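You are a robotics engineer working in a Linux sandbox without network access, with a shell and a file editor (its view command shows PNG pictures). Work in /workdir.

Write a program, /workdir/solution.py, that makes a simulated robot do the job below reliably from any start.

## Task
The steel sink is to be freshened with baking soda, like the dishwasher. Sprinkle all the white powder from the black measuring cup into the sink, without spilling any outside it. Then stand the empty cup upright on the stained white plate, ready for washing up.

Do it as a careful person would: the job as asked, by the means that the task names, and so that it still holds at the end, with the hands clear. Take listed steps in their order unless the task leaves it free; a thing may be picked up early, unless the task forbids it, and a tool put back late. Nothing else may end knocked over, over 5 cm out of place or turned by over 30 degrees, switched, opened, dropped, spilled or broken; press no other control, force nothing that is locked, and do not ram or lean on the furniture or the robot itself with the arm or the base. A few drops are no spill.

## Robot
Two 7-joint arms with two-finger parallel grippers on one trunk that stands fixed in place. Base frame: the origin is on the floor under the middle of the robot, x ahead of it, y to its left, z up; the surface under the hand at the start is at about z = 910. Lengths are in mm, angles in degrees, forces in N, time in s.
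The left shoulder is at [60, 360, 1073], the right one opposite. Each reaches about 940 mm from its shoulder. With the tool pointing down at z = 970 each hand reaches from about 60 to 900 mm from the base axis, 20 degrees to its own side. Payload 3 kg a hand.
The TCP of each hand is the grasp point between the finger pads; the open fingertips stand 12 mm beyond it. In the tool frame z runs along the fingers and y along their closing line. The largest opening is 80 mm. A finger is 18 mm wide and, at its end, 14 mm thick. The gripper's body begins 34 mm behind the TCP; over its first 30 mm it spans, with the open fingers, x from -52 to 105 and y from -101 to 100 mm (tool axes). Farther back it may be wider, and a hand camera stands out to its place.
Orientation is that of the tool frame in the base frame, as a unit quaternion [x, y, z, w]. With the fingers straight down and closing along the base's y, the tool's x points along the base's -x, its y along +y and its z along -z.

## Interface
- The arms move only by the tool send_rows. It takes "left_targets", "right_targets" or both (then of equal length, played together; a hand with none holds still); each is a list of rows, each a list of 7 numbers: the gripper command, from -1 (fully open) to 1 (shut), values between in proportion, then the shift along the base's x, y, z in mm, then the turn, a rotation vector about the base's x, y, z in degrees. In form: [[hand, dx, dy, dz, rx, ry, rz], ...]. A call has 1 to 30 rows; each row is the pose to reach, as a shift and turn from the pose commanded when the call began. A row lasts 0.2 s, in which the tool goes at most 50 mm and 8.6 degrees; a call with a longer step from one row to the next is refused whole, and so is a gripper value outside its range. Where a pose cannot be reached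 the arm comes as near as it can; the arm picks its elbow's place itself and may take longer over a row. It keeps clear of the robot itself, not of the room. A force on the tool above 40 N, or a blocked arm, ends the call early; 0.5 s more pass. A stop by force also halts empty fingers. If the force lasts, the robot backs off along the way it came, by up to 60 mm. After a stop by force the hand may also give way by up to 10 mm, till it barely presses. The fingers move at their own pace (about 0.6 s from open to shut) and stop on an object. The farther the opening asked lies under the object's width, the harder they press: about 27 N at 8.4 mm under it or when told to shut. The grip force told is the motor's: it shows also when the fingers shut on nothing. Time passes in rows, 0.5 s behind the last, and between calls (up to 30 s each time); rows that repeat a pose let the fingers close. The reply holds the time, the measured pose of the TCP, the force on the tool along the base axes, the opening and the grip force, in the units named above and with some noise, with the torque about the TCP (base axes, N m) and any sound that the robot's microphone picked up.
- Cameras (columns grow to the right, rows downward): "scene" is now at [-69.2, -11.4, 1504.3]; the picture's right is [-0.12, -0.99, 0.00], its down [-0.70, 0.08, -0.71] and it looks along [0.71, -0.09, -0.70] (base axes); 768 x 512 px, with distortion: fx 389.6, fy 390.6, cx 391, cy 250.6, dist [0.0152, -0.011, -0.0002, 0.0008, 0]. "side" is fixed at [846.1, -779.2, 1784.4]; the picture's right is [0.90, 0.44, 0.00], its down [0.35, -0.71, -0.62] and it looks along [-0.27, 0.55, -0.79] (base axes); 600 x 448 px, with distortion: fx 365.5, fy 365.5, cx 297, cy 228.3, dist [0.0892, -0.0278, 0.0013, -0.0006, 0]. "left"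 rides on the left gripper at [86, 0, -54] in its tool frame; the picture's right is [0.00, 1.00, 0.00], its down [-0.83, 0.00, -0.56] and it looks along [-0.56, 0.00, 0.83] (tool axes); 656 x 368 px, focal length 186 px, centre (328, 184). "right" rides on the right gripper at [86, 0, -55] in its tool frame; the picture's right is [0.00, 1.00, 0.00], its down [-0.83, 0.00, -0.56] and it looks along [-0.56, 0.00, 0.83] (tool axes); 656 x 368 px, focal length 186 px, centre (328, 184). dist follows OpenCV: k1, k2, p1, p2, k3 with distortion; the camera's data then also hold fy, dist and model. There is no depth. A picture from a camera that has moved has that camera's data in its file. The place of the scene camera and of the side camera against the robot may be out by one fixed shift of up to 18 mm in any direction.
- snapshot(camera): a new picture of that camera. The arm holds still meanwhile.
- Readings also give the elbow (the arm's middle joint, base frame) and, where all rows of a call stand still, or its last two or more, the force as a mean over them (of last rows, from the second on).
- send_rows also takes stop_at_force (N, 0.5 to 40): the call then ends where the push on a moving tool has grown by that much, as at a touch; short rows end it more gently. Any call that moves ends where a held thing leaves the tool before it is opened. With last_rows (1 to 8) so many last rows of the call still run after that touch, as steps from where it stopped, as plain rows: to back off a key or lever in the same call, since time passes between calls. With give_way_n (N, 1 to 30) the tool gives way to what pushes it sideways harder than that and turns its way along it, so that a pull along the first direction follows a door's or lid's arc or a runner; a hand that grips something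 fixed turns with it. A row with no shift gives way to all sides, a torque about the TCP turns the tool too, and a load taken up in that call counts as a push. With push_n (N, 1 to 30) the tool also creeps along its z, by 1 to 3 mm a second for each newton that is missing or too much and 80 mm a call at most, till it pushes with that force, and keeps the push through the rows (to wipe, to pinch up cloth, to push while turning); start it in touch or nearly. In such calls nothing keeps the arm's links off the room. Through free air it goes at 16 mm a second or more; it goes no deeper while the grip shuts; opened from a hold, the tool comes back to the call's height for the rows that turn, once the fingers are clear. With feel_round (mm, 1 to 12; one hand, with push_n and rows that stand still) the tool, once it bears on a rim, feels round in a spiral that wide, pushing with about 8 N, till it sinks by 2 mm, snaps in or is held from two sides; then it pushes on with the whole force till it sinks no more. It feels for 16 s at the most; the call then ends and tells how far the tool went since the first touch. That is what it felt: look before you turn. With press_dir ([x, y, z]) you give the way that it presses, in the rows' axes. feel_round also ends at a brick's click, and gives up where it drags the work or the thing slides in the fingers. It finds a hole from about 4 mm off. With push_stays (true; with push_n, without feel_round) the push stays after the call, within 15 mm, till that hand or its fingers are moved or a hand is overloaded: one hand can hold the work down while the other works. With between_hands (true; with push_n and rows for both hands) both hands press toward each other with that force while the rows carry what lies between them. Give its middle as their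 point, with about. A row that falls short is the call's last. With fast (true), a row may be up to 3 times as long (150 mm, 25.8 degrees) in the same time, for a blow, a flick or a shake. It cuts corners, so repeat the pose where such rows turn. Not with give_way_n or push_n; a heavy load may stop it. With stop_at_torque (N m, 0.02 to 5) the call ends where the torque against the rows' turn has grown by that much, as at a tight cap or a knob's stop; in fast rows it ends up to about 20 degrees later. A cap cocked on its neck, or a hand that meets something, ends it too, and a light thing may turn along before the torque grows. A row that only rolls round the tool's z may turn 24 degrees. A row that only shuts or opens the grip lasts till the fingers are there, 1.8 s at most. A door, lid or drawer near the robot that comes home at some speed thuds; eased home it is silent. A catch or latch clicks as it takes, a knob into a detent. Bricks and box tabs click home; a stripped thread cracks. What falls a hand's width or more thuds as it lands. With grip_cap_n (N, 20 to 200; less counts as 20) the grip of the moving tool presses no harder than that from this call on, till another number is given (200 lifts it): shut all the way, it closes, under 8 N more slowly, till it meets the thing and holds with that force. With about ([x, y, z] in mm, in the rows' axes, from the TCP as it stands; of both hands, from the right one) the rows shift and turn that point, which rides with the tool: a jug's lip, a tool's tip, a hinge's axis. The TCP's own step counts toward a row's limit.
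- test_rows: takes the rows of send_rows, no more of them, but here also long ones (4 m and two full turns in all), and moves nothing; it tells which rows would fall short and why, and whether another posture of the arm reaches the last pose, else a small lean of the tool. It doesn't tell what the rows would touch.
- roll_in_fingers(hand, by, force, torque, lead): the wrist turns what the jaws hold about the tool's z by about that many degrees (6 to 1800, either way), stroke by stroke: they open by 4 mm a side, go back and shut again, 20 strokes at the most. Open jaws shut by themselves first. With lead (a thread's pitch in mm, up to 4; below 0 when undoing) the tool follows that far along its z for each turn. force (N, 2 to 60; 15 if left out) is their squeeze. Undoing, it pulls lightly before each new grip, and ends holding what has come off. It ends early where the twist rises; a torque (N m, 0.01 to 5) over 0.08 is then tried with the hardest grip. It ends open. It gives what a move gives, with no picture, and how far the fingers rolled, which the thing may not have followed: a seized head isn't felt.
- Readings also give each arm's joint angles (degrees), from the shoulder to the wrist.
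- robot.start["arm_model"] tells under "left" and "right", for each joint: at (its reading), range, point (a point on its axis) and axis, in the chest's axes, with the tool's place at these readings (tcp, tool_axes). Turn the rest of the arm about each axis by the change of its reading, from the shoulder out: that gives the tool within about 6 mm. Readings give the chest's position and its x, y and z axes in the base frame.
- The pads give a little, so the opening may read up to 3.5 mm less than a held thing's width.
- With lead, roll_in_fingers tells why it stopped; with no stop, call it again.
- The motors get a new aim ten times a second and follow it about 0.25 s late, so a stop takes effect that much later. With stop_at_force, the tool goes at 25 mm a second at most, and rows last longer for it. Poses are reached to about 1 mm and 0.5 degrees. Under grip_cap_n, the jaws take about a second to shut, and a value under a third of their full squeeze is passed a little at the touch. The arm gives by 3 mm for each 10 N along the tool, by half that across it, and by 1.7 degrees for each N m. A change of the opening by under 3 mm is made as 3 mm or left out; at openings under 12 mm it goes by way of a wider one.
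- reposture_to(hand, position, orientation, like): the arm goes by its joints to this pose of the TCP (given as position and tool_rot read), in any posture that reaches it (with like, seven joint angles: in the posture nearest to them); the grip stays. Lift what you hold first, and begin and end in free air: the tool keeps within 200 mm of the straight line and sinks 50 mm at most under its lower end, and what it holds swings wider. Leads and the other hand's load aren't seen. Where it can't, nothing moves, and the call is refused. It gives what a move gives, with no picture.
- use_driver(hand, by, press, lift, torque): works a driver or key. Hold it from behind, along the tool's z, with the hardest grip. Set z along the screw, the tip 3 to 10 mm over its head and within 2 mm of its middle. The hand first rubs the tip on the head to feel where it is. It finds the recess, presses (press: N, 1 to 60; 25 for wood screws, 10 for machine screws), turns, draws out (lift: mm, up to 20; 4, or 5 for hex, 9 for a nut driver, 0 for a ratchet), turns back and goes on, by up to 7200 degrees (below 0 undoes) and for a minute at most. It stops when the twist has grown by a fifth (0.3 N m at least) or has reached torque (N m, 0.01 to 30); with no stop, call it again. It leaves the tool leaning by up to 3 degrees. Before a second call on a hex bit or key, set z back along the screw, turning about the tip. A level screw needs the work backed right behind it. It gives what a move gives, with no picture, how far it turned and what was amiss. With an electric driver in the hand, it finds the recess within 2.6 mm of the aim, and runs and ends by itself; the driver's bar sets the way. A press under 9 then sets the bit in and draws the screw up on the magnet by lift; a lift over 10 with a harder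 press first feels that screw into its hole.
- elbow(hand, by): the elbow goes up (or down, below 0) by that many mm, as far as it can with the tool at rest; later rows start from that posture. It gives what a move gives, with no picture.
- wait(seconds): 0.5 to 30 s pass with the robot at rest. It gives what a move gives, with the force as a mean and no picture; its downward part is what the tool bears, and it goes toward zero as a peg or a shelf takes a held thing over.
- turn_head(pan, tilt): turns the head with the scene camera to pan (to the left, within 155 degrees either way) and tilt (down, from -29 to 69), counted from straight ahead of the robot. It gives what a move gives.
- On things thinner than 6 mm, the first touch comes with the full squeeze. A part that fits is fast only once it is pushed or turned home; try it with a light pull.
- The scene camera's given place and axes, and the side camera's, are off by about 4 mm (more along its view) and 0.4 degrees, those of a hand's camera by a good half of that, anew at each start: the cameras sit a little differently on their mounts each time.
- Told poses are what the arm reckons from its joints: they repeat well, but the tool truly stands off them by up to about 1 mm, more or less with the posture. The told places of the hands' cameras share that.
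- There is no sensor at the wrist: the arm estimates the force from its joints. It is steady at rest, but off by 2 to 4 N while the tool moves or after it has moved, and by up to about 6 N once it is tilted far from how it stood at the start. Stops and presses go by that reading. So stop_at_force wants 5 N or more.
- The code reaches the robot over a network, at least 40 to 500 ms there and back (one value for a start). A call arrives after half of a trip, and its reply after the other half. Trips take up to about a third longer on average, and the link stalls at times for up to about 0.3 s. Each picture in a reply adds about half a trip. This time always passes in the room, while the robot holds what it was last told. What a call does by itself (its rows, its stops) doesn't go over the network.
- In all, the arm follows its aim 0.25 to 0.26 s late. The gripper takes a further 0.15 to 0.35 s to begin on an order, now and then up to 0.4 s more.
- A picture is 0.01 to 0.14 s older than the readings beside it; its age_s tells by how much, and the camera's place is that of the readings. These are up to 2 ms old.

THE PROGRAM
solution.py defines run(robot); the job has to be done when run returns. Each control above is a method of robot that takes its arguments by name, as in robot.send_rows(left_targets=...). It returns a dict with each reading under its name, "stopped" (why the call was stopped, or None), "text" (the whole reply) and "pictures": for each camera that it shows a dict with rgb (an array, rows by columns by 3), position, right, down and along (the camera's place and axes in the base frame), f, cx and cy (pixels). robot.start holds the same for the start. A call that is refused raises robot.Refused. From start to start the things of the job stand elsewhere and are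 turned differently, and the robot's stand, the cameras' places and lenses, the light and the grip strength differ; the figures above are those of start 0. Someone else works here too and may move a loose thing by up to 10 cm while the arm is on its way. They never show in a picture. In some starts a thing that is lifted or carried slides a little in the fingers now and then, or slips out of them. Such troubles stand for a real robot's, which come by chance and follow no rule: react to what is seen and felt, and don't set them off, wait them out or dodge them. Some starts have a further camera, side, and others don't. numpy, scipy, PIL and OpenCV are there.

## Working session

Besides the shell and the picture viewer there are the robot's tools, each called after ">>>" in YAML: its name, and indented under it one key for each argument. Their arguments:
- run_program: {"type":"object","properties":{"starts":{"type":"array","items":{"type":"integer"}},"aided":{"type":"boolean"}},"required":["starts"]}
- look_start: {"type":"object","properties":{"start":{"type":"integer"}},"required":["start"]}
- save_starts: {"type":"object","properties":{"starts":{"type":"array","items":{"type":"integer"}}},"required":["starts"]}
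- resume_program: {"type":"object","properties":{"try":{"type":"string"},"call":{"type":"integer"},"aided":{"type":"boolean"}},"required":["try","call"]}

Start 0 reads:
time_s: 0.0
left_position: [469.2, 124.6, 1228.0]
left_tool_rot: [0.0, 1.0, 0.0, 0.0]
left_contact_force: [0.0, 0.0, 0.0]
left_moment: [0.0, 0.0, 0.0]
left_gripper_width: 80.1
left_grasp_force: 0.0
left_joint angles: [19.1, -16.1, 9.3, 112.8, 2.6, 83.1, 27.7]
left_elbow: [47.0, 351.0, 1399.1]
right_position: [571.1, -314.4, 1279.8]
right_tool_rot: [0.0, 1.0, 0.001, 0.0]
right_contact_force: [0.0, 0.0, 0.0]
right_moment: [0.0, 0.0, 0.0]
right_gripper_width: 80.1
right_grasp_force: 0.1
right_joint angles: [3.3, -7.1, 1.6, 95.9, 0.3, 91.2, 4.9]
right_elbow: [102.9, -355.1, 1397.3]
chest position: [0.2, -0.1, 1073.1]
chest axes: [[1.0, 0.0, 0.0], [0.0, 1.0, 0.0], [0.0, 0.0, 1.0]]
head pan, tilt: [-6.9, 44.5]
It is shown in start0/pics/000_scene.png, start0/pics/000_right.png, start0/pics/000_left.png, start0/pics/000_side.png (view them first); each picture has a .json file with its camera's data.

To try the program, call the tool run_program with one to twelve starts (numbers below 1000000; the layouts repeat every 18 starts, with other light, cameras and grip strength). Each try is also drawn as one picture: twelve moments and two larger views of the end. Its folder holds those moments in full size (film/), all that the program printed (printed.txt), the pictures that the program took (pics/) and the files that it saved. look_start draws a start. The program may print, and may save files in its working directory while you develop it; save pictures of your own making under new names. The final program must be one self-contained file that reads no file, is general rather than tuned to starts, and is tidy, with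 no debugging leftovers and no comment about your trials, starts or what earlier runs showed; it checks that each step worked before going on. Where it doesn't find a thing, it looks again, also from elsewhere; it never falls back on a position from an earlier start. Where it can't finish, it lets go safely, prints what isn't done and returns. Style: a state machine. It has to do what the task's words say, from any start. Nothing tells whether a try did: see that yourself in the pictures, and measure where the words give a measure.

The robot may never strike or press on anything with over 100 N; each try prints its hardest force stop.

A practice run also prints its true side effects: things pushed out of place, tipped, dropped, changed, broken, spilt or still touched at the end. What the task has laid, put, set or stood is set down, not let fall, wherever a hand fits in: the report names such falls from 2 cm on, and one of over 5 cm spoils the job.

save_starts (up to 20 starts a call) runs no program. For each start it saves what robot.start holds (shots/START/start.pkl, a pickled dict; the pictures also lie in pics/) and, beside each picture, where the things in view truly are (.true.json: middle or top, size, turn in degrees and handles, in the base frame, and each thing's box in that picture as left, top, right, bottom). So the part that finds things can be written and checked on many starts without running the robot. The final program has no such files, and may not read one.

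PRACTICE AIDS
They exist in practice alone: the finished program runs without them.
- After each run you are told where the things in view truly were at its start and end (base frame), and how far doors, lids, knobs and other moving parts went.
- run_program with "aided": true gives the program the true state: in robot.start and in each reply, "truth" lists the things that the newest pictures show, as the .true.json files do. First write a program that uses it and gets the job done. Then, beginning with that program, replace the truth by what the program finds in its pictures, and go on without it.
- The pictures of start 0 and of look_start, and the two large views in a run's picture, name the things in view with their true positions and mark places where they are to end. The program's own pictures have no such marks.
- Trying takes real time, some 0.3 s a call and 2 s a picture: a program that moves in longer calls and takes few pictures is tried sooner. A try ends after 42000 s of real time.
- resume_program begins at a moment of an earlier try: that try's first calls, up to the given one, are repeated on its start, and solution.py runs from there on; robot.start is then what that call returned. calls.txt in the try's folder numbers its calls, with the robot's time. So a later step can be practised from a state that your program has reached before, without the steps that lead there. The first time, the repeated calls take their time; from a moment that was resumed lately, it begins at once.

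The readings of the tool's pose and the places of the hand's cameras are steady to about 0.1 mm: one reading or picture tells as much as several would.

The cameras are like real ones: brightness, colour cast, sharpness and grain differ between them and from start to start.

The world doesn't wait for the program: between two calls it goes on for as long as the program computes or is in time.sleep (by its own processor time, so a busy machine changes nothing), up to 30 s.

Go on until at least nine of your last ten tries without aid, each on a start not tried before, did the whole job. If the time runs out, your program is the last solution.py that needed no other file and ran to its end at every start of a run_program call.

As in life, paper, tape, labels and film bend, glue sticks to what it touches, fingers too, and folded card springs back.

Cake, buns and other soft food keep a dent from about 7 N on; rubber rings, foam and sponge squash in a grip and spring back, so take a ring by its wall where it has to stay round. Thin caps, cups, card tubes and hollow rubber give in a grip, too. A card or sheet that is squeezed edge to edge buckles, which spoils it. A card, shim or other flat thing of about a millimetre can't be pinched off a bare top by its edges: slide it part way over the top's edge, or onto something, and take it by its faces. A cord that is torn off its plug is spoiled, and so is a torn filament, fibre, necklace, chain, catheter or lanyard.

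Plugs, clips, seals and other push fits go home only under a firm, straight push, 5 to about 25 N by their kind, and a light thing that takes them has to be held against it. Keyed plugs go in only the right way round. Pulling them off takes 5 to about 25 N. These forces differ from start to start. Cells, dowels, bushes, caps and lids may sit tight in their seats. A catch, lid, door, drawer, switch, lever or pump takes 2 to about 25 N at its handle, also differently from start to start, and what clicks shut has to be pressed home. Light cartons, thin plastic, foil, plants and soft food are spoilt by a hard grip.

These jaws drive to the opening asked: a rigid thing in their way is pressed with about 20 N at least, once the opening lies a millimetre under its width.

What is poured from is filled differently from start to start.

```bash
cd /workdir; ls -laR . | head -50; cat start0/pics/*.json; nproc; python3 -c "import cv2, scipy, numpy; print(cv2.__version__, scipy.__version__, numpy.__version__)"
```

```text
.:
total 16
drwxr-xr-x  4 agent agent 4096 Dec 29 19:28 .
drwxr-xr-x 22 root  root  4096 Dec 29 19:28 ..
drwxr-xr-x  2 agent agent 4096 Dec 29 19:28 pics
drwxr-xr-x  3 agent agent 4096 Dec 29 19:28 start0

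./pics:
total 8
drwxr-xr-x 2 agent agent 4096 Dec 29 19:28 .
drwxr-xr-x 4 agent agent 4096 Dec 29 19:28 ..

./start0:
total 12
drwxr-xr-x 3 agent agent 4096 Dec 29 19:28 .
drwxr-xr-x 4 agent agent 4096 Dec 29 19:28 ..
drwxr-xr-x 2 agent agent 4096 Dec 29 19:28 pics

./start0/pics:
total 1448
drwxr-xr-x 2 agent agent   4096 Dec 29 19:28 .
drwxr-xr-x 3 agent agent   4096 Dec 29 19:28 ..
-rw-r--r-- 1 agent agent    195 Jan  1  1970 000_left.json
-rw-r--r-- 1 agent agent 296260 Jan  1  1970 000_left.png
-rw-r--r-- 1 agent agent    192 Jan  1  1970 000_right.json
-rw-r--r-- 1 agent agent 290546 Jan  1  1970 000_right.png
-rw-r--r-- 1 agent agent    275 Jan  1  1970 000_scene.json
-rw-r--r-- 1 agent agent 484360 Jan  1  1970 000_scene.png
-rw-r--r-- 1 agent agent    273 Jan  1  1970 000_side.json
-rw-r--r-- 1 agent agent 379946 Jan  1  1970 000_side.png
{"position": [383.9, 123.5, 1283.8], "right": [-0.0004, 1.0, -0.0003], "down": [0.8269, 0.0006, 0.5624], "along": [0.5624, -0.0001, -0.8269], "f": 186.3, "cx": 328.0, "cy": 184.0, "age_s": 0.105}{"position": [485.3, -314.2, 1334.8], "right": [-0.0011, 1.0, 0.0015], "down": [0.8274, -0.0, 0.5616], "along": [0.5616, 0.0018, -0.8274], "f": 186.3, "cx": 328.0, "cy": 184.0, "age_s": 0.094}{"position": [-69.2, -11.4, 1504.3], "right": [-0.1194, -0.9929, 0.0], "down": [-0.6957, 0.0836, -0.7134], "along": [0.7083, -0.0852, -0.7007], "f": 389.6, "cx": 391.0, "cy": 250.6, "fy": 390.6, "dist": [0.0152, -0.011, -0.0002, 0.0008, 0], "model": "radial", "age_s": 0.108}{"position": [846.1, -779.2, 1784.4], "right": [0.8965, 0.4431, 0.0], "down": [0.349, -0.7061, -0.6161], "along": [-0.273, 0.5523, -0.7876], "f": 365.5, "cx": 297.0, "cy": 228.3, "fy": 365.5, "dist": [0.0892, -0.0278, 0.0013, -0.0006, 0], "model": "radial", "age_s": 0.116}2
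4.12.0 1.16.1 2.3.5
```

View /workdir/start0/pics/000_scene.png

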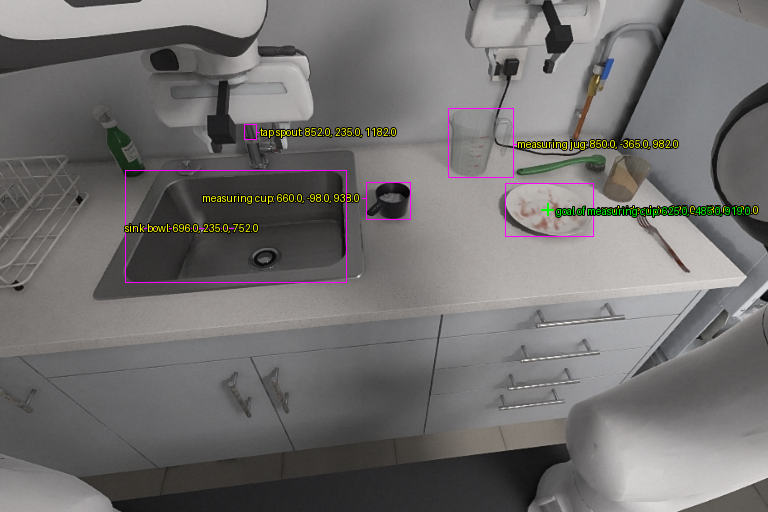

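View /workdir/start0/pics/000_right.png

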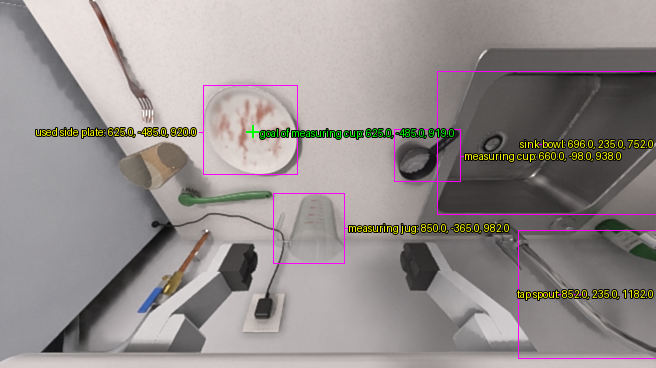

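View /workdir/start0/pics/000_left.png

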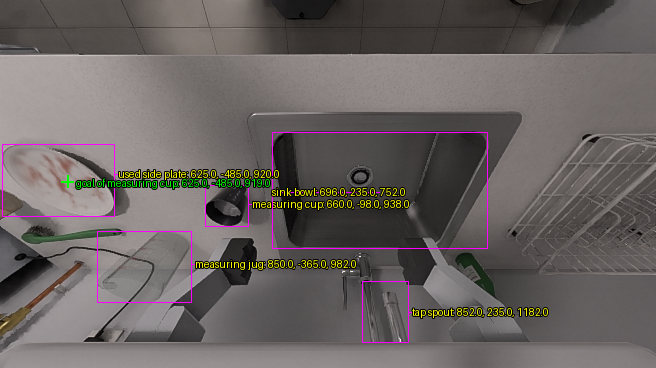

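View /workdir/start0/pics/000_side.png

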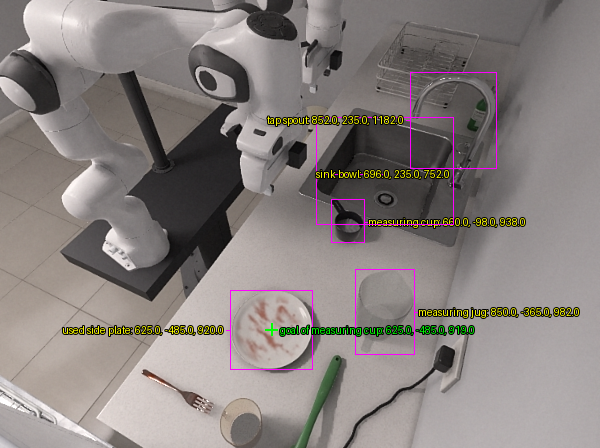

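>>> save_starts:
  starts: [0,1,2,3,4,5,6,7,8,9,10,11,12,13,14,15,16,17]

```text
shots/0: start.pkl, pics/000_scene.true.json, pics/000_right.true.json, pics/000_left.true.json, pics/000_side.true.json
shots/1: start.pkl, pics/000_scene.true.json, pics/000_right.true.json, pics/000_left.true.json, pics/000_side.true.json
shots/2: start.pkl, pics/000_scene.true.json, pics/000_right.true.json, pics/000_left.true.json, pics/000_side.true.json
shots/3: start.pkl, pics/000_scene.true.json, pics/000_right.true.json, pics/000_left.true.json, pics/000_side.true.json
shots/4: start.pkl, pics/000_scene.true.json, pics/000_right.true.json, pics/000_left.true.json, pics/000_side.true.json
shots/5: start.pkl, pics/000_scene.true.json, pics/000_right.true.json, pics/000_left.true.json, pics/000_side.true.json
shots/6: start.pkl, pics/000_scene.true.json, pics/000_right.true.json, pics/000_left.true.json, pics/000_side.true.json
shots/7: start.pkl, pics/000_scene.true.json, pics/000_right.true.json, pics/000_left.true.json, pics/000_side.true.json
shots/8: start.pkl, pics/000_scene.true.json, pics/000_right.true.json, pics/000_left.true.json, pics/000_side.true.json
shots/9: start.pkl, pics/000_scene.true.json, pics/000_right.true.json, pics/000_left.true.json, pics/000_side.true.json
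shots/10: start.pkl, pics/000_scene.true.json, pics/000_right.true.json, pics/000_left.true.json, pics/000_side.true.json
shots/11: start.pkl, pics/000_scene.true.json, pics/000_right.true.json, pics/000_left.true.json, pics/000_side.true.json
shots/12: start.pkl, pics/000_scene.true.json, pics/000_right.true.json, pics/000_left.true.json, pics/000_side.true.json
shots/13: start.pkl, pics/000_scene.true.json, pics/000_right.true.json, pics/000_left.true.json, pics/000_side.true.json
shots/14: start.pkl, pics/000_scene.true.json, pics/000_right.true.json, pics/000_left.true.json, pics/000_side.true.json
shots/15: start.pkl, pics/000_scene.true.json, pics/000_right.true.json, pics/000_left.true.json, pics/000_side.true.json
shots/16: start.pkl, pics/000_scene.true.json, pics/000_right.true.json, pics/000_left.true.json, pics/000_side.true.json
shots/17: start.pkl, pics/000_scene.true.json, pics/000_right.true.json, pics/000_left.true.json, pics/000_side.true.json
```

```bash
cd /workdir; ls shots/0 shots/0/pics; cat shots/0/pics/000_scene.true.json; echo; python3 -c "
import pickle
s=pickle.load(open('shots/0/start.pkl','rb'))
for k,v in s.items():
    if k=='pictures':
        for c,p in v.items(): print(c,{a:(b if a!='rgb' else b.shape) for a,b in p.items()})
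    else: print(k,repr(v))
"
```

```text
shots/0:
pics
start.pkl

shots/0/pics:
000_left.json
000_left.png
000_left.true.json
000_right.json
000_right.png
000_right.true.json
000_scene.json
000_scene.png
000_scene.true.json
000_side.json
000_side.png
000_side.true.json
{"time_s": 0.0, "things": [{"name": "measuring cup", "centre": [660.0, -98.0, 938.0], "size": [140.0, 81.0, 55.0], "yaw": 140.0, "tilt": 0, "foot_top_z": [910.0, 965.0], "handles": [[625.0, -68.0, 962.0]], "box": [366, 182, 410, 219]}, {"name": "sink bowl", "centre": [696.0, 235.0, 752.0], "size": [468.0, 381.0, 316.0], "yaw": -90.0, "tilt": 0, "foot_top_z": [594.0, 910.0], "box": [125, 170, 346, 282]}, {"name": "used side plate", "centre": [625.0, -485.0, 920.0], "size": [200.0, 197.0, 20.0], "yaw": -24.0, "tilt": 0, "foot_top_z": [910.0, 930.0], "box": [505, 183, 593, 236]}, {"name": "tap spout", "centre": [852.0, 235.0, 1182.0], "handles": [[740.0, 235.0, 1146.0]], "moves": "turns", "axis": [0.0, 0.0, 1.0], "pivot": [930.0, 235.0, 1002.0], "now": 0.0, "shut_open": [0.0, 60.0], "box": [244, 124, 256, 139]}, {"name": "measuring jug", "centre": [850.0, -365.0, 982.0], "size": [173.0, 120.0, 145.0], "yaw": -90.0, "tilt": 0, "foot_top_z": [910.0, 1055.0], "handles": [[850.0, -445.0, 990.0]], "box": [448, 108, 513, 177]}]}
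stopped None
text 'time_s: 0.0\nleft_position: [469.2, 124.6, 1228.0]\nleft_tool_rot: [0.0, 1.0, 0.0, 0.0]\nleft_contact_force: [0.0, 0.0, 0.0]\nleft_moment: [0.0, 0.0, 0.0]\nleft_gripper_width: 80.1\nleft_grasp_force: 0.0\nleft_joint angles: [19.1, -16.1, 9.3, 112.8, 2.6, 83.1, 27.7]\nleft_elbow: [47.0, 351.0, 1399.1]\nright_position: [571.1, -314.4, 1279.8]\nright_tool_rot: [0.0, 1.0, 0.001, 0.0]\nright_contact_force: [0.0, 0.0, 0.0]\nright_moment: [0.0, 0.0, 0.0]\nright_gripper_width: 80.1\nright_grasp_force: 0.1\nright_joint angles: [3.3, -7.1, 1.6, 95.9, 0.3, 91.2, 4.9]\nright_elbow: [102.9, -355.1, 1397.3]\nchest position: [0.2, -0.1, 1073.1]\nchest axes: [[1.0, 0.0, 0.0], [0.0, 1.0, 0.0], [0.0, 0.0, 1.0]]\nhead pan, tilt: [-6.9, 44.5]'
time_s 0.0
left_position [469.2, 124.6, 1228.0]
left_tool_rot [0.0, 1.0, 0.0, 0.0]
left_contact_force [0.0, 0.0, 0.0]
left_moment [0.0, 0.0, 0.0]
left_gripper_width 80.1
left_grasp_force 0.0
left_joint angles [19.1, -16.1, 9.3, 112.8, 2.6, 83.1, 27.7]
left_elbow [47.0, 351.0, 1399.1]
right_position [571.1, -314.4, 1279.8]
right_tool_rot [0.0, 1.0, 0.001, 0.0]
right_contact_force [0.0, 0.0, 0.0]
right_moment [0.0, 0.0, 0.0]
right_gripper_width 80.1
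right_grasp_force 0.1
right_joint angles [3.3, -7.1, 1.6, 95.9, 0.3, 91.2, 4.9]
right_elbow [102.9, -355.1, 1397.3]
chest position [0.2, -0.1, 1073.1]
chest axes [[1.0, 0.0, 0.0], [0.0, 1.0, 0.0], [0.0, 0.0, 1.0]]
head pan, tilt [-6.9, 44.5]
scene {'position': array([ -69.2,  -11.4, 1504.3]), 'right': array([-0.1194, -0.9929,  0.    ]), 'down': array([-0.6957,  0.0836, -0.7134]), 'along': array([ 0.7083, -0.0852, -0.7007]), 'f': 389.6, 'cx': 391.0, 'cy': 250.6, 'fy': 390.6, 'dist': array([ 0.0152, -0.011 , -0.0002,  0.0008,  0.    ]), 'model': 'radial', 'age_s': 0.108, 'rgb': (512, 768, 3)}
right {'position': array([ 485.3, -314.2, 1334.8]), 'right': array([-0.0011,  1.    ,  0.0015]), 'down': array([ 0.8274, -0.    ,  0.5616]), 'along': array([ 0.5616,  0.0018, -0.8274]), 'f': 186.3, 'cx': 328.0, 'cy': 184.0, 'age_s': 0.094, 'rgb': (368, 656, 3)}
left {'position': array([ 383.9,  123.5, 1283.8]), 'right': array([-4.e-04,  1.e+00, -3.e-04]), 'down': array([8.269e-01, 6.000e-04, 5.624e-01]), 'along': array([ 5.624e-01, -1.000e-04, -8.269e-01]), 'f': 186.3, 'cx': 328.0, 'cy': 184.0, 'age_s': 0.105, 'rgb': (368, 656, 3)}
side {'position': array([ 846.1, -779.2, 1784.4]), 'right': array([0.8965, 0.4431, 0.    ]), 'down': array([ 0.349 , -0.7061, -0.6161]), 'along': array([-0.273 ,  0.5523, -0.7876]), 'f': 365.5, 'cx': 297.0, 'cy': 228.3, 'fy': 365.5, 'dist': array([ 0.0892, -0.0278,  0.0013, -0.0006,  0.    ]), 'model': 'radial', 'age_s': 0.116, 'rgb': (448, 600, 3)}
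arm_model {'left': {'at': [19.09, -16.15, 9.26, 112.83, 2.56, 83.09, 27.7], 'range': [[-164.0, 164.0], [-99.0, 99.0], [-164.0, 164.0], [6.0, 174.0], [-164.0, 164.0], [-33.0, 179.0], [-209.0, 119.0]], 'point': [[60.0, 360.0, 0.0], [60.0, 360.0, 0.0], [-23.0, 388.7, 303.5], [46.5, 350.6, 326.2], [391.1, 165.6, 362.0], [391.1, 165.6, 362.0], [469.1, 124.7, 255.1]], 'axis': [[0.0, 0.0, -1.0], [0.3271, 0.945, 0.0], [0.2628, -0.091, -0.9606], [0.4689, 0.8821, 0.0447], [-0.8791, 0.4613, 0.1197], [0.4647, 0.8855, 0.0005], [-0.0007, -0.0002, 1.0]], 'slides': [False, False, False, False, False, False, False], 'tcp': [469.2, 124.7, 155.1], 'tool_axes': [[-1.0, -0.0001, -0.0007], [-0.0001, 1.0, 0.0002], [0.0007, 0.0002, -1.0]]}, 'right': {'at': [3.31, -7.07, 1.59, 95.93, 0.31, 91.15, 4.85], 'range': [[-164.0, 164.0], [-99.0, 99.0], [-164.0, 164.0], [6.0, 174.0], [-164.0, 164.0], [-33.0, 179.0], [-209.0, 119.0]], 'point': [[60.0, -360.0, 0.0], [60.0, -360.0, 0.0], [21.2, -362.2, 313.6], [102.7, -355.2, 323.8], [483.6, -322.4, 413.9], [483.6, -322.4, 413.9], [571.2, -314.7, 306.8]], 'axis': [[0.0, 0.0, 1.0], [-0.0577, 0.9983, 0.0], [-0.1229, -0.0071, 0.9924], [-0.0851, 0.9964, -0.0034], [0.9962, 0.0852, 0.0199], [-0.0852, 0.9964, 0.002], [-0.0004, 0.002, -1.0]], 'slides': [False, False, False, False, False, False, False], 'tcp': [571.2, -314.5, 206.8], 'tool_axes': [[-1.0, -0.0007, 0.0004], [-0.0007, 1.0, 0.002], [-0.0004, 0.002, -1.0]]}}
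```

```bash
cd /workdir; python3 -c "
import pickle,json,glob
for i in range(18):
    s=pickle.load(open(f'shots/{i}/start.pkl','rb'))
    T={}
    for f in glob.glob(f'shots/{i}/pics/*.true.json'):
        for t in json.load(open(f))['things']: T[t['name']]=t
    print(i, s['left_position'], s['right_position'], s['head pan, tilt'], s['pictures']['scene']['position'], list(s['pictures']), s['chest position'])
    for n,t in T.items(): print('    ',n,t['centre'],t.get('size'),t.get('yaw'),t.get('foot_top_z'),t.get('handles'), t.get('pivot',''), t.get('now',''))
"
python3 -c "
import cv2,numpy as np
for cam in ['scene']:
  for k in range(3):
    ims=[cv2.imread(f'/workdir/shots/{i}/pics/000_{cam}.png') for i in range(6*k,6*k+6)]
    ims=[cv2.resize(a,(768,512)) for a in ims]
    cv2.imwrite(f'/workdir/pics/m_{cam}{k}.png',np.vstack([np.hstack(ims[j:j+2]) for j in (0,2,4)]))
"
```

```text
0 [469.2, 124.6, 1228.0] [571.1, -314.4, 1279.8] [-6.9, 44.5] [ -69.2  -11.4 1504.3] ['scene', 'right', 'left', 'side'] [0.2, -0.1, 1073.1]
     measuring cup [660.0, -98.0, 938.0] [140.0, 81.0, 55.0] 140.0 [910.0, 965.0] [[625.0, -68.0, 962.0]]  
     sink bowl [696.0, 235.0, 752.0] [468.0, 381.0, 316.0] -90.0 [594.0, 910.0] None  
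     used side plate [625.0, -485.0, 920.0] [200.0, 197.0, 20.0] -24.0 [910.0, 930.0] None  
     tap spout [852.0, 235.0, 1182.0] None None None [[740.0, 235.0, 1146.0]] [930.0, 235.0, 1002.0] 0.0
     measuring jug [850.0, -365.0, 982.0] [173.0, 120.0, 145.0] -90.0 [910.0, 1055.0] [[850.0, -445.0, 990.0]]  
1 [631.4, 107.0, 1214.8] [518.5, -271.6, 1198.0] [-3.2, 46.6] [ -71.    -5.2 1500.8] ['scene', 'right', 'left', 'side'] [-0.0, -0.0, 1073.0]
     measuring cup [762.0, -96.0, 938.0] [140.0, 81.0, 55.0] -134.0 [910.0, 965.0] [[731.0, -128.0, 962.0]]  
     sink bowl [697.0, 235.0, 752.0] [468.0, 381.0, 316.0] -90.0 [594.0, 910.0] None  
     used side plate [488.0, -431.0, 920.0] [200.0, 197.0, 20.0] 97.0 [910.0, 930.0] None  
     tap spout [852.0, 235.0, 1182.0] None None None [[740.0, 235.0, 1146.0]] [930.0, 235.0, 1002.0] 0.0
     tap lever [930.0, 175.0, 982.0] None None None [[930.0, 170.0, 1048.0]] [930.0, 189.0, 962.0] 0.0
     measuring jug [850.0, -365.0, 982.0] [173.0, 120.0, 145.0] -90.0 [910.0, 1055.0] [[850.0, -445.0, 990.0]]  
2 [614.7, 138.0, 1199.4] [433.9, -312.6, 1273.9] [1.1, 52.2] [ -77.3    1.7 1492. ] ['scene', 'right', 'left', 'side'] [0.1, 0.0, 1073.0]
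     measuring cup [590.0, -166.0, 938.0] [140.0, 81.0, 55.0] -123.0 [910.0, 965.0] [[565.0, -204.0, 962.0]]  
     sink bowl [647.0, 235.0, 752.0] [468.0, 381.0, 316.0] -90.0 [594.0, 910.0] None  
     used side plate [556.0, -410.0, 920.0] [200.0, 197.0, 20.0] 102.0 [910.0, 930.0] None  
     tap spout [802.0, 235.0, 1182.0] None None None [[690.0, 235.0, 1146.0]] [880.0, 235.0, 1002.0] 0.0
     tap lever [880.0, 175.0, 982.0] None None None [[880.0, 170.0, 1048.0]] [880.0, 189.0, 962.0] 0.0
3 [627.9, 140.4, 1214.8] [536.0, -291.8, 1238.3] [0.1, 43.8] [-6.7800e+01  1.0000e-01  1.5054e+03] ['scene', 'right', 'left', 'side'] [0.0, -0.1, 1073.0]
     measuring cup [545.0, -62.0, 938.0] [140.0, 81.0, 55.0] -66.0 [910.0, 965.0] [[564.0, -104.0, 962.0]]  
     sink bowl [647.0, 285.0, 752.0] [468.0, 381.0, 316.0] -90.0 [594.0, 910.0] None  
     used side plate [559.0, -408.0, 920.0] [200.0, 197.0, 20.0] 122.0 [910.0, 930.0] None  
     tap spout [802.0, 285.0, 1182.0] None None None [[690.0, 285.0, 1146.0]] [880.0, 285.0, 1002.0] 0.0
     tap lever [880.0, 225.0, 982.0] None None None [[880.0, 220.0, 1048.0]] [880.0, 239.0, 962.0] 0.0
     measuring jug [800.0, -315.0, 982.0] [173.0, 120.0, 145.0] -90.0 [910.0, 1055.0] [[800.0, -395.0, 990.0]]  
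     dishwasher plug [938.0, -420.0, 1130.0] [36.0, 40.0, 43.0] -90.0 [1110.0, 1150.0] None  
4 [557.5, 44.3, 1267.3] [573.5, -359.7, 1246.9] [-2.4, 43.1] [ -67.3   -4.2 1506.6] ['scene', 'right', 'left', 'side'] [-0.1, -0.0, 1072.9]
     measuring cup [568.0, -219.0, 938.0] [140.0, 81.0, 55.0] -10.0 [910.0, 965.0] [[613.0, -227.0, 962.0]]  
     sink bowl [696.0, 285.0, 752.0] [468.0, 381.0, 316.0] -90.0 [594.0, 910.0] None  
     used side plate [651.0, -495.0, 920.0] [200.0, 197.0, 20.0] -179.0 [910.0, 930.0] None  
     tap spout [852.0, 285.0, 1182.0] None None None [[740.0, 285.0, 1146.0]] [930.0, 285.0, 1002.0] 0.0
     measuring jug [850.0, -315.0, 982.0] [173.0, 120.0, 145.0] -90.0 [910.0, 1055.0] [[850.0, -395.0, 990.0]]  
     dishwasher plug [988.0, -420.0, 1130.0] [36.0, 40.0, 43.0] -90.0 [1110.0, 1150.0] None  
     used tumbler [680.0, -650.0, 956.0] [80.0, 78.0, 92.0] -90.0 [910.0, 1002.0] None  
     used fork [500.0, -650.0, 921.0] [195.0, 25.0, 22.0] 0.0 [910.0, 932.0] [[473.0, -650.0, 917.0]]  
     dish brush [800.0, -550.0, 930.0] [250.0, 50.0, 39.0] -90.0 [910.0, 949.0] [[799.0, -485.0, 923.0]]  
5 [473.1, 105.5, 1271.6] [570.0, -337.0, 1241.4] [4.7, 48.3] [ -73.     7.6 1498.1] ['scene', 'right', 'left', 'side'] [-0.0, -0.0, 1073.0]
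     measuring cup [785.0, -97.0, 938.0] [140.0, 81.0, 55.0] 171.0 [910.0, 965.0] [[740.0, -90.0, 962.0]]  
     sink bowl [747.0, 285.0, 752.0] [468.0, 381.0, 316.0] -90.0 [594.0, 910.0] None  
     used side plate [638.0, -467.0, 920.0] [200.0, 197.0, 20.0] 8.0 [910.0, 930.0] None  
     measuring jug [900.0, -315.0, 982.0] [173.0, 120.0, 145.0] -90.0 [910.0, 1055.0] [[900.0, -395.0, 990.0]]  
6 [635.1, 155.5, 1217.0] [498.6, -358.0, 1190.6] [1.1, 49.7] [ -74.3    1.7 1495.9] ['scene', 'right', 'left', 'side'] [-0.0, 0.1, 1073.1]
     measuring cup [704.0, -168.0, 938.0] [140.0, 81.0, 55.0] 124.0 [910.0, 965.0] [[679.0, -130.0, 962.0]]  
     sink bowl [697.0, 285.0, 752.0] [468.0, 381.0, 316.0] -90.0 [594.0, 910.0] None  
     used side plate [633.0, -465.0, 920.0] [200.0, 197.0, 20.0] -10.0 [910.0, 930.0] None  
     tap spout [852.0, 285.0, 1182.0] None None None [[740.0, 285.0, 1146.0]] [930.0, 285.0, 1002.0] 0.0
     tap lever [930.0, 225.0, 982.0] None None None [[930.0, 220.0, 1048.0]] [930.0, 239.0, 962.0] 0.0
     used fork [500.0, -650.0, 921.0] [195.0, 25.0, 22.0] 0.0 [910.0, 932.0] [[473.0, -650.0, 917.0]]  
     measuring jug [850.0, -315.0, 982.0] [173.0, 120.0, 145.0] -90.0 [910.0, 1055.0] [[850.0, -395.0, 990.0]]  
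     used tumbler [680.0, -650.0, 956.0] [80.0, 78.0, 92.0] -90.0 [910.0, 1002.0] None  
     top drawer [626.0, -444.0, 787.0] None None None [[382.0, -444.0, 805.0]]  0.0
7 [586.2, 230.9, 1268.8] [489.2, -222.5, 1270.0] [3.4, 42.4] [ -66.7    5.8 1507.8] ['scene', 'right', 'left', 'side'] [0.0, -0.2, 1072.9]
     measuring cup [771.0, -121.0, 938.0] [140.0, 81.0, 55.0] 175.0 [910.0, 965.0] [[725.0, -117.0, 962.0]]  
     sink bowl [746.0, 285.0, 752.0] [468.0, 381.0, 316.0] -90.0 [594.0, 910.0] None  
     used side plate [575.0, -390.0, 920.0] [200.0, 197.0, 20.0] 66.0 [910.0, 930.0] None  
     tap spout [902.0, 285.0, 1182.0] None None None [[790.0, 285.0, 1146.0]] [980.0, 285.0, 1002.0] 0.0
8 [526.8, 114.0, 1264.1] [504.2, -223.6, 1210.8] [-4.8, 51.4] [ -76.7   -7.3 1493.1] ['scene', 'right', 'left', 'side'] [-0.1, -0.1, 1073.0]
     measuring cup [633.0, -40.0, 938.0] [140.0, 81.0, 55.0] 35.0 [910.0, 965.0] [[671.0, -14.0, 962.0]]  
     sink bowl [697.0, 285.0, 752.0] [468.0, 381.0, 316.0] -90.0 [594.0, 910.0] None  
     used side plate [563.0, -448.0, 920.0] [200.0, 197.0, 20.0] 63.0 [910.0, 930.0] None  
     tap spout [852.0, 285.0, 1182.0] None None None [[740.0, 285.0, 1146.0]] [930.0, 285.0, 1002.0] 0.0
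     measuring jug [850.0, -315.0, 982.0] [173.0, 120.0, 145.0] -90.0 [910.0, 1055.0] [[850.0, -395.0, 990.0]]  
9 [616.6, 253.6, 1189.4] [496.4, -247.1, 1229.0] [-0.1, 45.8] [-7.0000e+01 -1.0000e-01  1.5021e+03] ['scene', 'right', 'left', 'side'] [0.0, -0.1, 1073.0]
     measuring cup [754.0, -22.0, 938.0] [140.0, 81.0, 55.0] 73.0 [910.0, 965.0] [[768.0, 21.0, 962.0]]  
     sink bowl [697.0, 335.0, 752.0] [468.0, 381.0, 316.0] -90.0 [594.0, 910.0] None  
     used side plate [523.0, -331.0, 920.0] [200.0, 197.0, 20.0] -45.0 [910.0, 930.0] None  
     tap spout [852.0, 335.0, 1182.0] None None None [[740.0, 335.0, 1146.0]] [930.0, 335.0, 1002.0] 0.0
     tap lever [930.0, 275.0, 982.0] None None None [[930.0, 270.0, 1048.0]] [930.0, 289.0, 962.0] 0.0
     measuring jug [850.0, -265.0, 982.0] [173.0, 120.0, 145.0] -90.0 [910.0, 1055.0] [[850.0, -345.0, 990.0]]  
10 [541.8, 81.5, 1273.1] [519.1, -286.2, 1241.2] [0.1, 40.7] [-6.4900e+01  1.0000e-01  1.5108e+03] ['scene', 'right', 'left', 'side'] [0.1, 0.1, 1072.9]
     measuring cup [567.0, -96.0, 938.0] [140.0, 81.0, 55.0] 145.0 [910.0, 965.0] [[529.0, -70.0, 962.0]]  
     sink bowl [647.0, 235.0, 752.0] [468.0, 381.0, 316.0] -90.0 [594.0, 910.0] None  
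     used side plate [583.0, -451.0, 920.0] [200.0, 197.0, 20.0] -95.0 [910.0, 930.0] None  
     tap spout [802.0, 235.0, 1182.0] None None None [[690.0, 235.0, 1146.0]] [880.0, 235.0, 1002.0] 0.0
     measuring jug [800.0, -365.0, 982.0] [173.0, 120.0, 145.0] -90.0 [910.0, 1055.0] [[800.0, -445.0, 990.0]]  
11 [601.8, 205.1, 1202.2] [552.8, -269.9, 1210.9] [-3.6, 40.1] [ -64.5   -6.2 1511.8] ['scene', 'right', 'left', 'side'] [-0.1, -0.1, 1072.9]
     measuring cup [643.0, -86.0, 938.0] [140.0, 81.0, 55.0] -118.0 [910.0, 965.0] [[621.0, -126.0, 962.0]]  
     sink bowl [647.0, 285.0, 752.0] [468.0, 381.0, 316.0] -90.0 [594.0, 910.0] None  
     used side plate [453.0, -363.0, 920.0] [200.0, 197.0, 20.0] -57.0 [910.0, 930.0] None  
     tap spout [802.0, 285.0, 1182.0] None None None [[690.0, 285.0, 1146.0]] [880.0, 285.0, 1002.0] 0.0
     measuring jug [800.0, -315.0, 982.0] [173.0, 120.0, 145.0] -90.0 [910.0, 1055.0] [[800.0, -395.0, 990.0]]  
     tap lever [880.0, 225.0, 982.0] None None None [[880.0, 220.0, 1048.0]] [880.0, 239.0, 962.0] 0.0
     dishwasher plug [938.0, -420.0, 1130.0] [36.0, 40.0, 43.0] -90.0 [1110.0, 1150.0] None  
12 [577.9, 224.8, 1275.0] [468.0, -240.2, 1182.2] [-2.9, 39.1] [ -63.6   -5.1 1513.5] ['scene', 'right', 'left', 'side'] [-0.0, -0.1, 1073.1]
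     measuring cup [771.0, -46.0, 938.0] [140.0, 81.0, 55.0] -118.0 [910.0, 965.0] [[750.0, -87.0, 962.0]]  
     sink bowl [697.0, 285.0, 752.0] [468.0, 381.0, 316.0] -90.0 [594.0, 910.0] None  
     used side plate [533.0, -422.0, 920.0] [200.0, 197.0, 20.0] -38.0 [910.0, 930.0] None  
     tap spout [852.0, 285.0, 1182.0] None None None [[740.0, 285.0, 1146.0]] [930.0, 285.0, 1002.0] 0.0
     measuring jug [850.0, -315.0, 982.0] [173.0, 120.0, 145.0] -90.0 [910.0, 1055.0] [[850.0, -395.0, 990.0]]  
13 [592.8, 133.6, 1200.7] [522.6, -337.1, 1214.3] [-0.1, 39.2] [-6.3500e+01 -2.0000e-01  1.5132e+03] ['scene', 'right', 'left', 'side'] [-0.1, -0.0, 1073.0]
     measuring cup [621.0, -113.0, 938.0] [140.0, 81.0, 55.0] 83.0 [910.0, 965.0] [[626.0, -68.0, 962.0]]  
     sink bowl [747.0, 285.0, 752.0] [468.0, 381.0, 316.0] -90.0 [594.0, 910.0] None  
     used side plate [631.0, -452.0, 920.0] [200.0, 197.0, 20.0] -77.0 [910.0, 930.0] None  
     tap spout [902.0, 285.0, 1182.0] None None None [[790.0, 285.0, 1146.0]] [980.0, 285.0, 1002.0] 0.0
     used fork [550.0, -650.0, 921.0] [195.0, 25.0, 22.0] 0.0 [910.0, 932.0] [[523.0, -650.0, 917.0]]  
     measuring jug [900.0, -315.0, 982.0] [173.0, 120.0, 145.0] -90.0 [910.0, 1055.0] [[900.0, -395.0, 990.0]]  
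14 [511.4, 114.0, 1197.6] [590.6, -285.2, 1229.9] [0.9, 43.9] [ -68.     1.6 1505.3] ['scene', 'right', 'left', 'side'] [-0.0, -0.2, 1073.0]
     measuring cup [771.0, -119.0, 938.0] [140.0, 81.0, 55.0] 127.0 [910.0, 965.0] [[744.0, -83.0, 962.0]]  
     sink bowl [647.0, 235.0, 752.0] [468.0, 381.0, 316.0] -90.0 [594.0, 910.0] None  
     used side plate [568.0, -389.0, 920.0] [200.0, 197.0, 20.0] -57.0 [910.0, 930.0] None  
     tap spout [802.0, 235.0, 1182.0] None None None [[690.0, 235.0, 1146.0]] [880.0, 235.0, 1002.0] 0.0
     measuring jug [800.0, -365.0, 982.0] [173.0, 120.0, 145.0] -90.0 [910.0, 1055.0] [[800.0, -445.0, 990.0]]  
     dishwasher plug [938.0, -470.0, 1130.0] [36.0, 40.0, 43.0] -90.0 [1110.0, 1150.0] None  
     tap lever [880.0, 175.0, 982.0] None None None [[880.0, 170.0, 1048.0]] [880.0, 189.0, 962.0] 0.0
15 [613.9, 197.5, 1222.4] [531.3, -308.8, 1228.7] [-4.7, 45.9] [ -70.4   -7.7 1501.9] ['scene', 'right', 'left', 'side'] [-0.1, 0.1, 1072.9]
     measuring cup [436.0, -82.0, 938.0] [140.0, 81.0, 55.0] 113.0 [910.0, 965.0] [[418.0, -40.0, 962.0]]  
     sink bowl [696.0, 285.0, 752.0] [468.0, 381.0, 316.0] -90.0 [594.0, 910.0] None  
     used side plate [488.0, -445.0, 920.0] [200.0, 197.0, 20.0] -90.0 [910.0, 930.0] None  
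     tap spout [852.0, 285.0, 1182.0] None None None [[740.0, 285.0, 1146.0]] [930.0, 285.0, 1002.0] 0.0
     tap lever [930.0, 225.0, 982.0] None None None [[930.0, 220.0, 1048.0]] [930.0, 239.0, 962.0] 0.0
     measuring jug [850.0, -315.0, 982.0] [173.0, 120.0, 145.0] -90.0 [910.0, 1055.0] [[850.0, -395.0, 990.0]]  
16 [539.8, 74.7, 1289.9] [520.1, -407.2, 1182.2] [-10.6, 50.3] [ -76.5  -16.3 1494.9] ['scene', 'right', 'left', 'side'] [-0.2, 0.0, 1072.9]
     measuring cup [461.0, -133.0, 938.0] [140.0, 81.0, 55.0] -137.0 [910.0, 965.0] [[427.0, -164.0, 962.0]]  
     sink bowl [696.0, 235.0, 752.0] [468.0, 381.0, 316.0] -90.0 [594.0, 910.0] None  
     used side plate [576.0, -473.0, 920.0] [200.0, 197.0, 20.0] 7.0 [910.0, 930.0] None  
     tap spout [852.0, 235.0, 1182.0] None None None [[740.0, 235.0, 1146.0]] [930.0, 235.0, 1002.0] 0.0
     measuring jug [850.0, -365.0, 982.0] [173.0, 120.0, 145.0] -90.0 [910.0, 1055.0] [[850.0, -445.0, 990.0]]  
     used fork [500.0, -700.0, 921.0] [195.0, 25.0, 22.0] 0.0 [910.0, 932.0] [[473.0, -700.0, 917.0]]  
     used tumbler [680.0, -700.0, 956.0] [80.0, 78.0, 92.0] -90.0 [910.0, 1002.0] None  
     top drawer [627.0, -494.0, 787.0] None None None [[382.0, -494.0, 805.0]]  0.0
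     dish brush [800.0, -600.0, 930.0] [250.0, 50.0, 39.0] -90.0 [910.0, 949.0] [[799.0, -535.0, 923.0]]  
17 [479.1, 77.2, 1284.8] [497.1, -325.7, 1243.5] [-2.3, 41.8] [ -66.    -4.  1508.8] ['scene', 'right', 'left', 'side'] [0.2, -0.0, 1072.9]
     measuring cup [664.0, -128.0, 938.0] [140.0, 81.0, 55.0] -45.0 [910.0, 965.0] [[696.0, -160.0, 962.0]]  
     sink bowl [647.0, 235.0, 752.0] [468.0, 381.0, 316.0] -90.0 [594.0, 910.0] None  
     used side plate [481.0, -408.0, 920.0] [200.0, 197.0, 20.0] 21.0 [910.0, 930.0] None  
     tap spout [802.0, 235.0, 1182.0] None None None [[690.0, 235.0, 1146.0]] [880.0, 235.0, 1002.0] 0.0
     measuring jug [800.0, -365.0, 982.0] [173.0, 120.0, 145.0] -90.0 [910.0, 1055.0] [[800.0, -445.0, 990.0]]  
```

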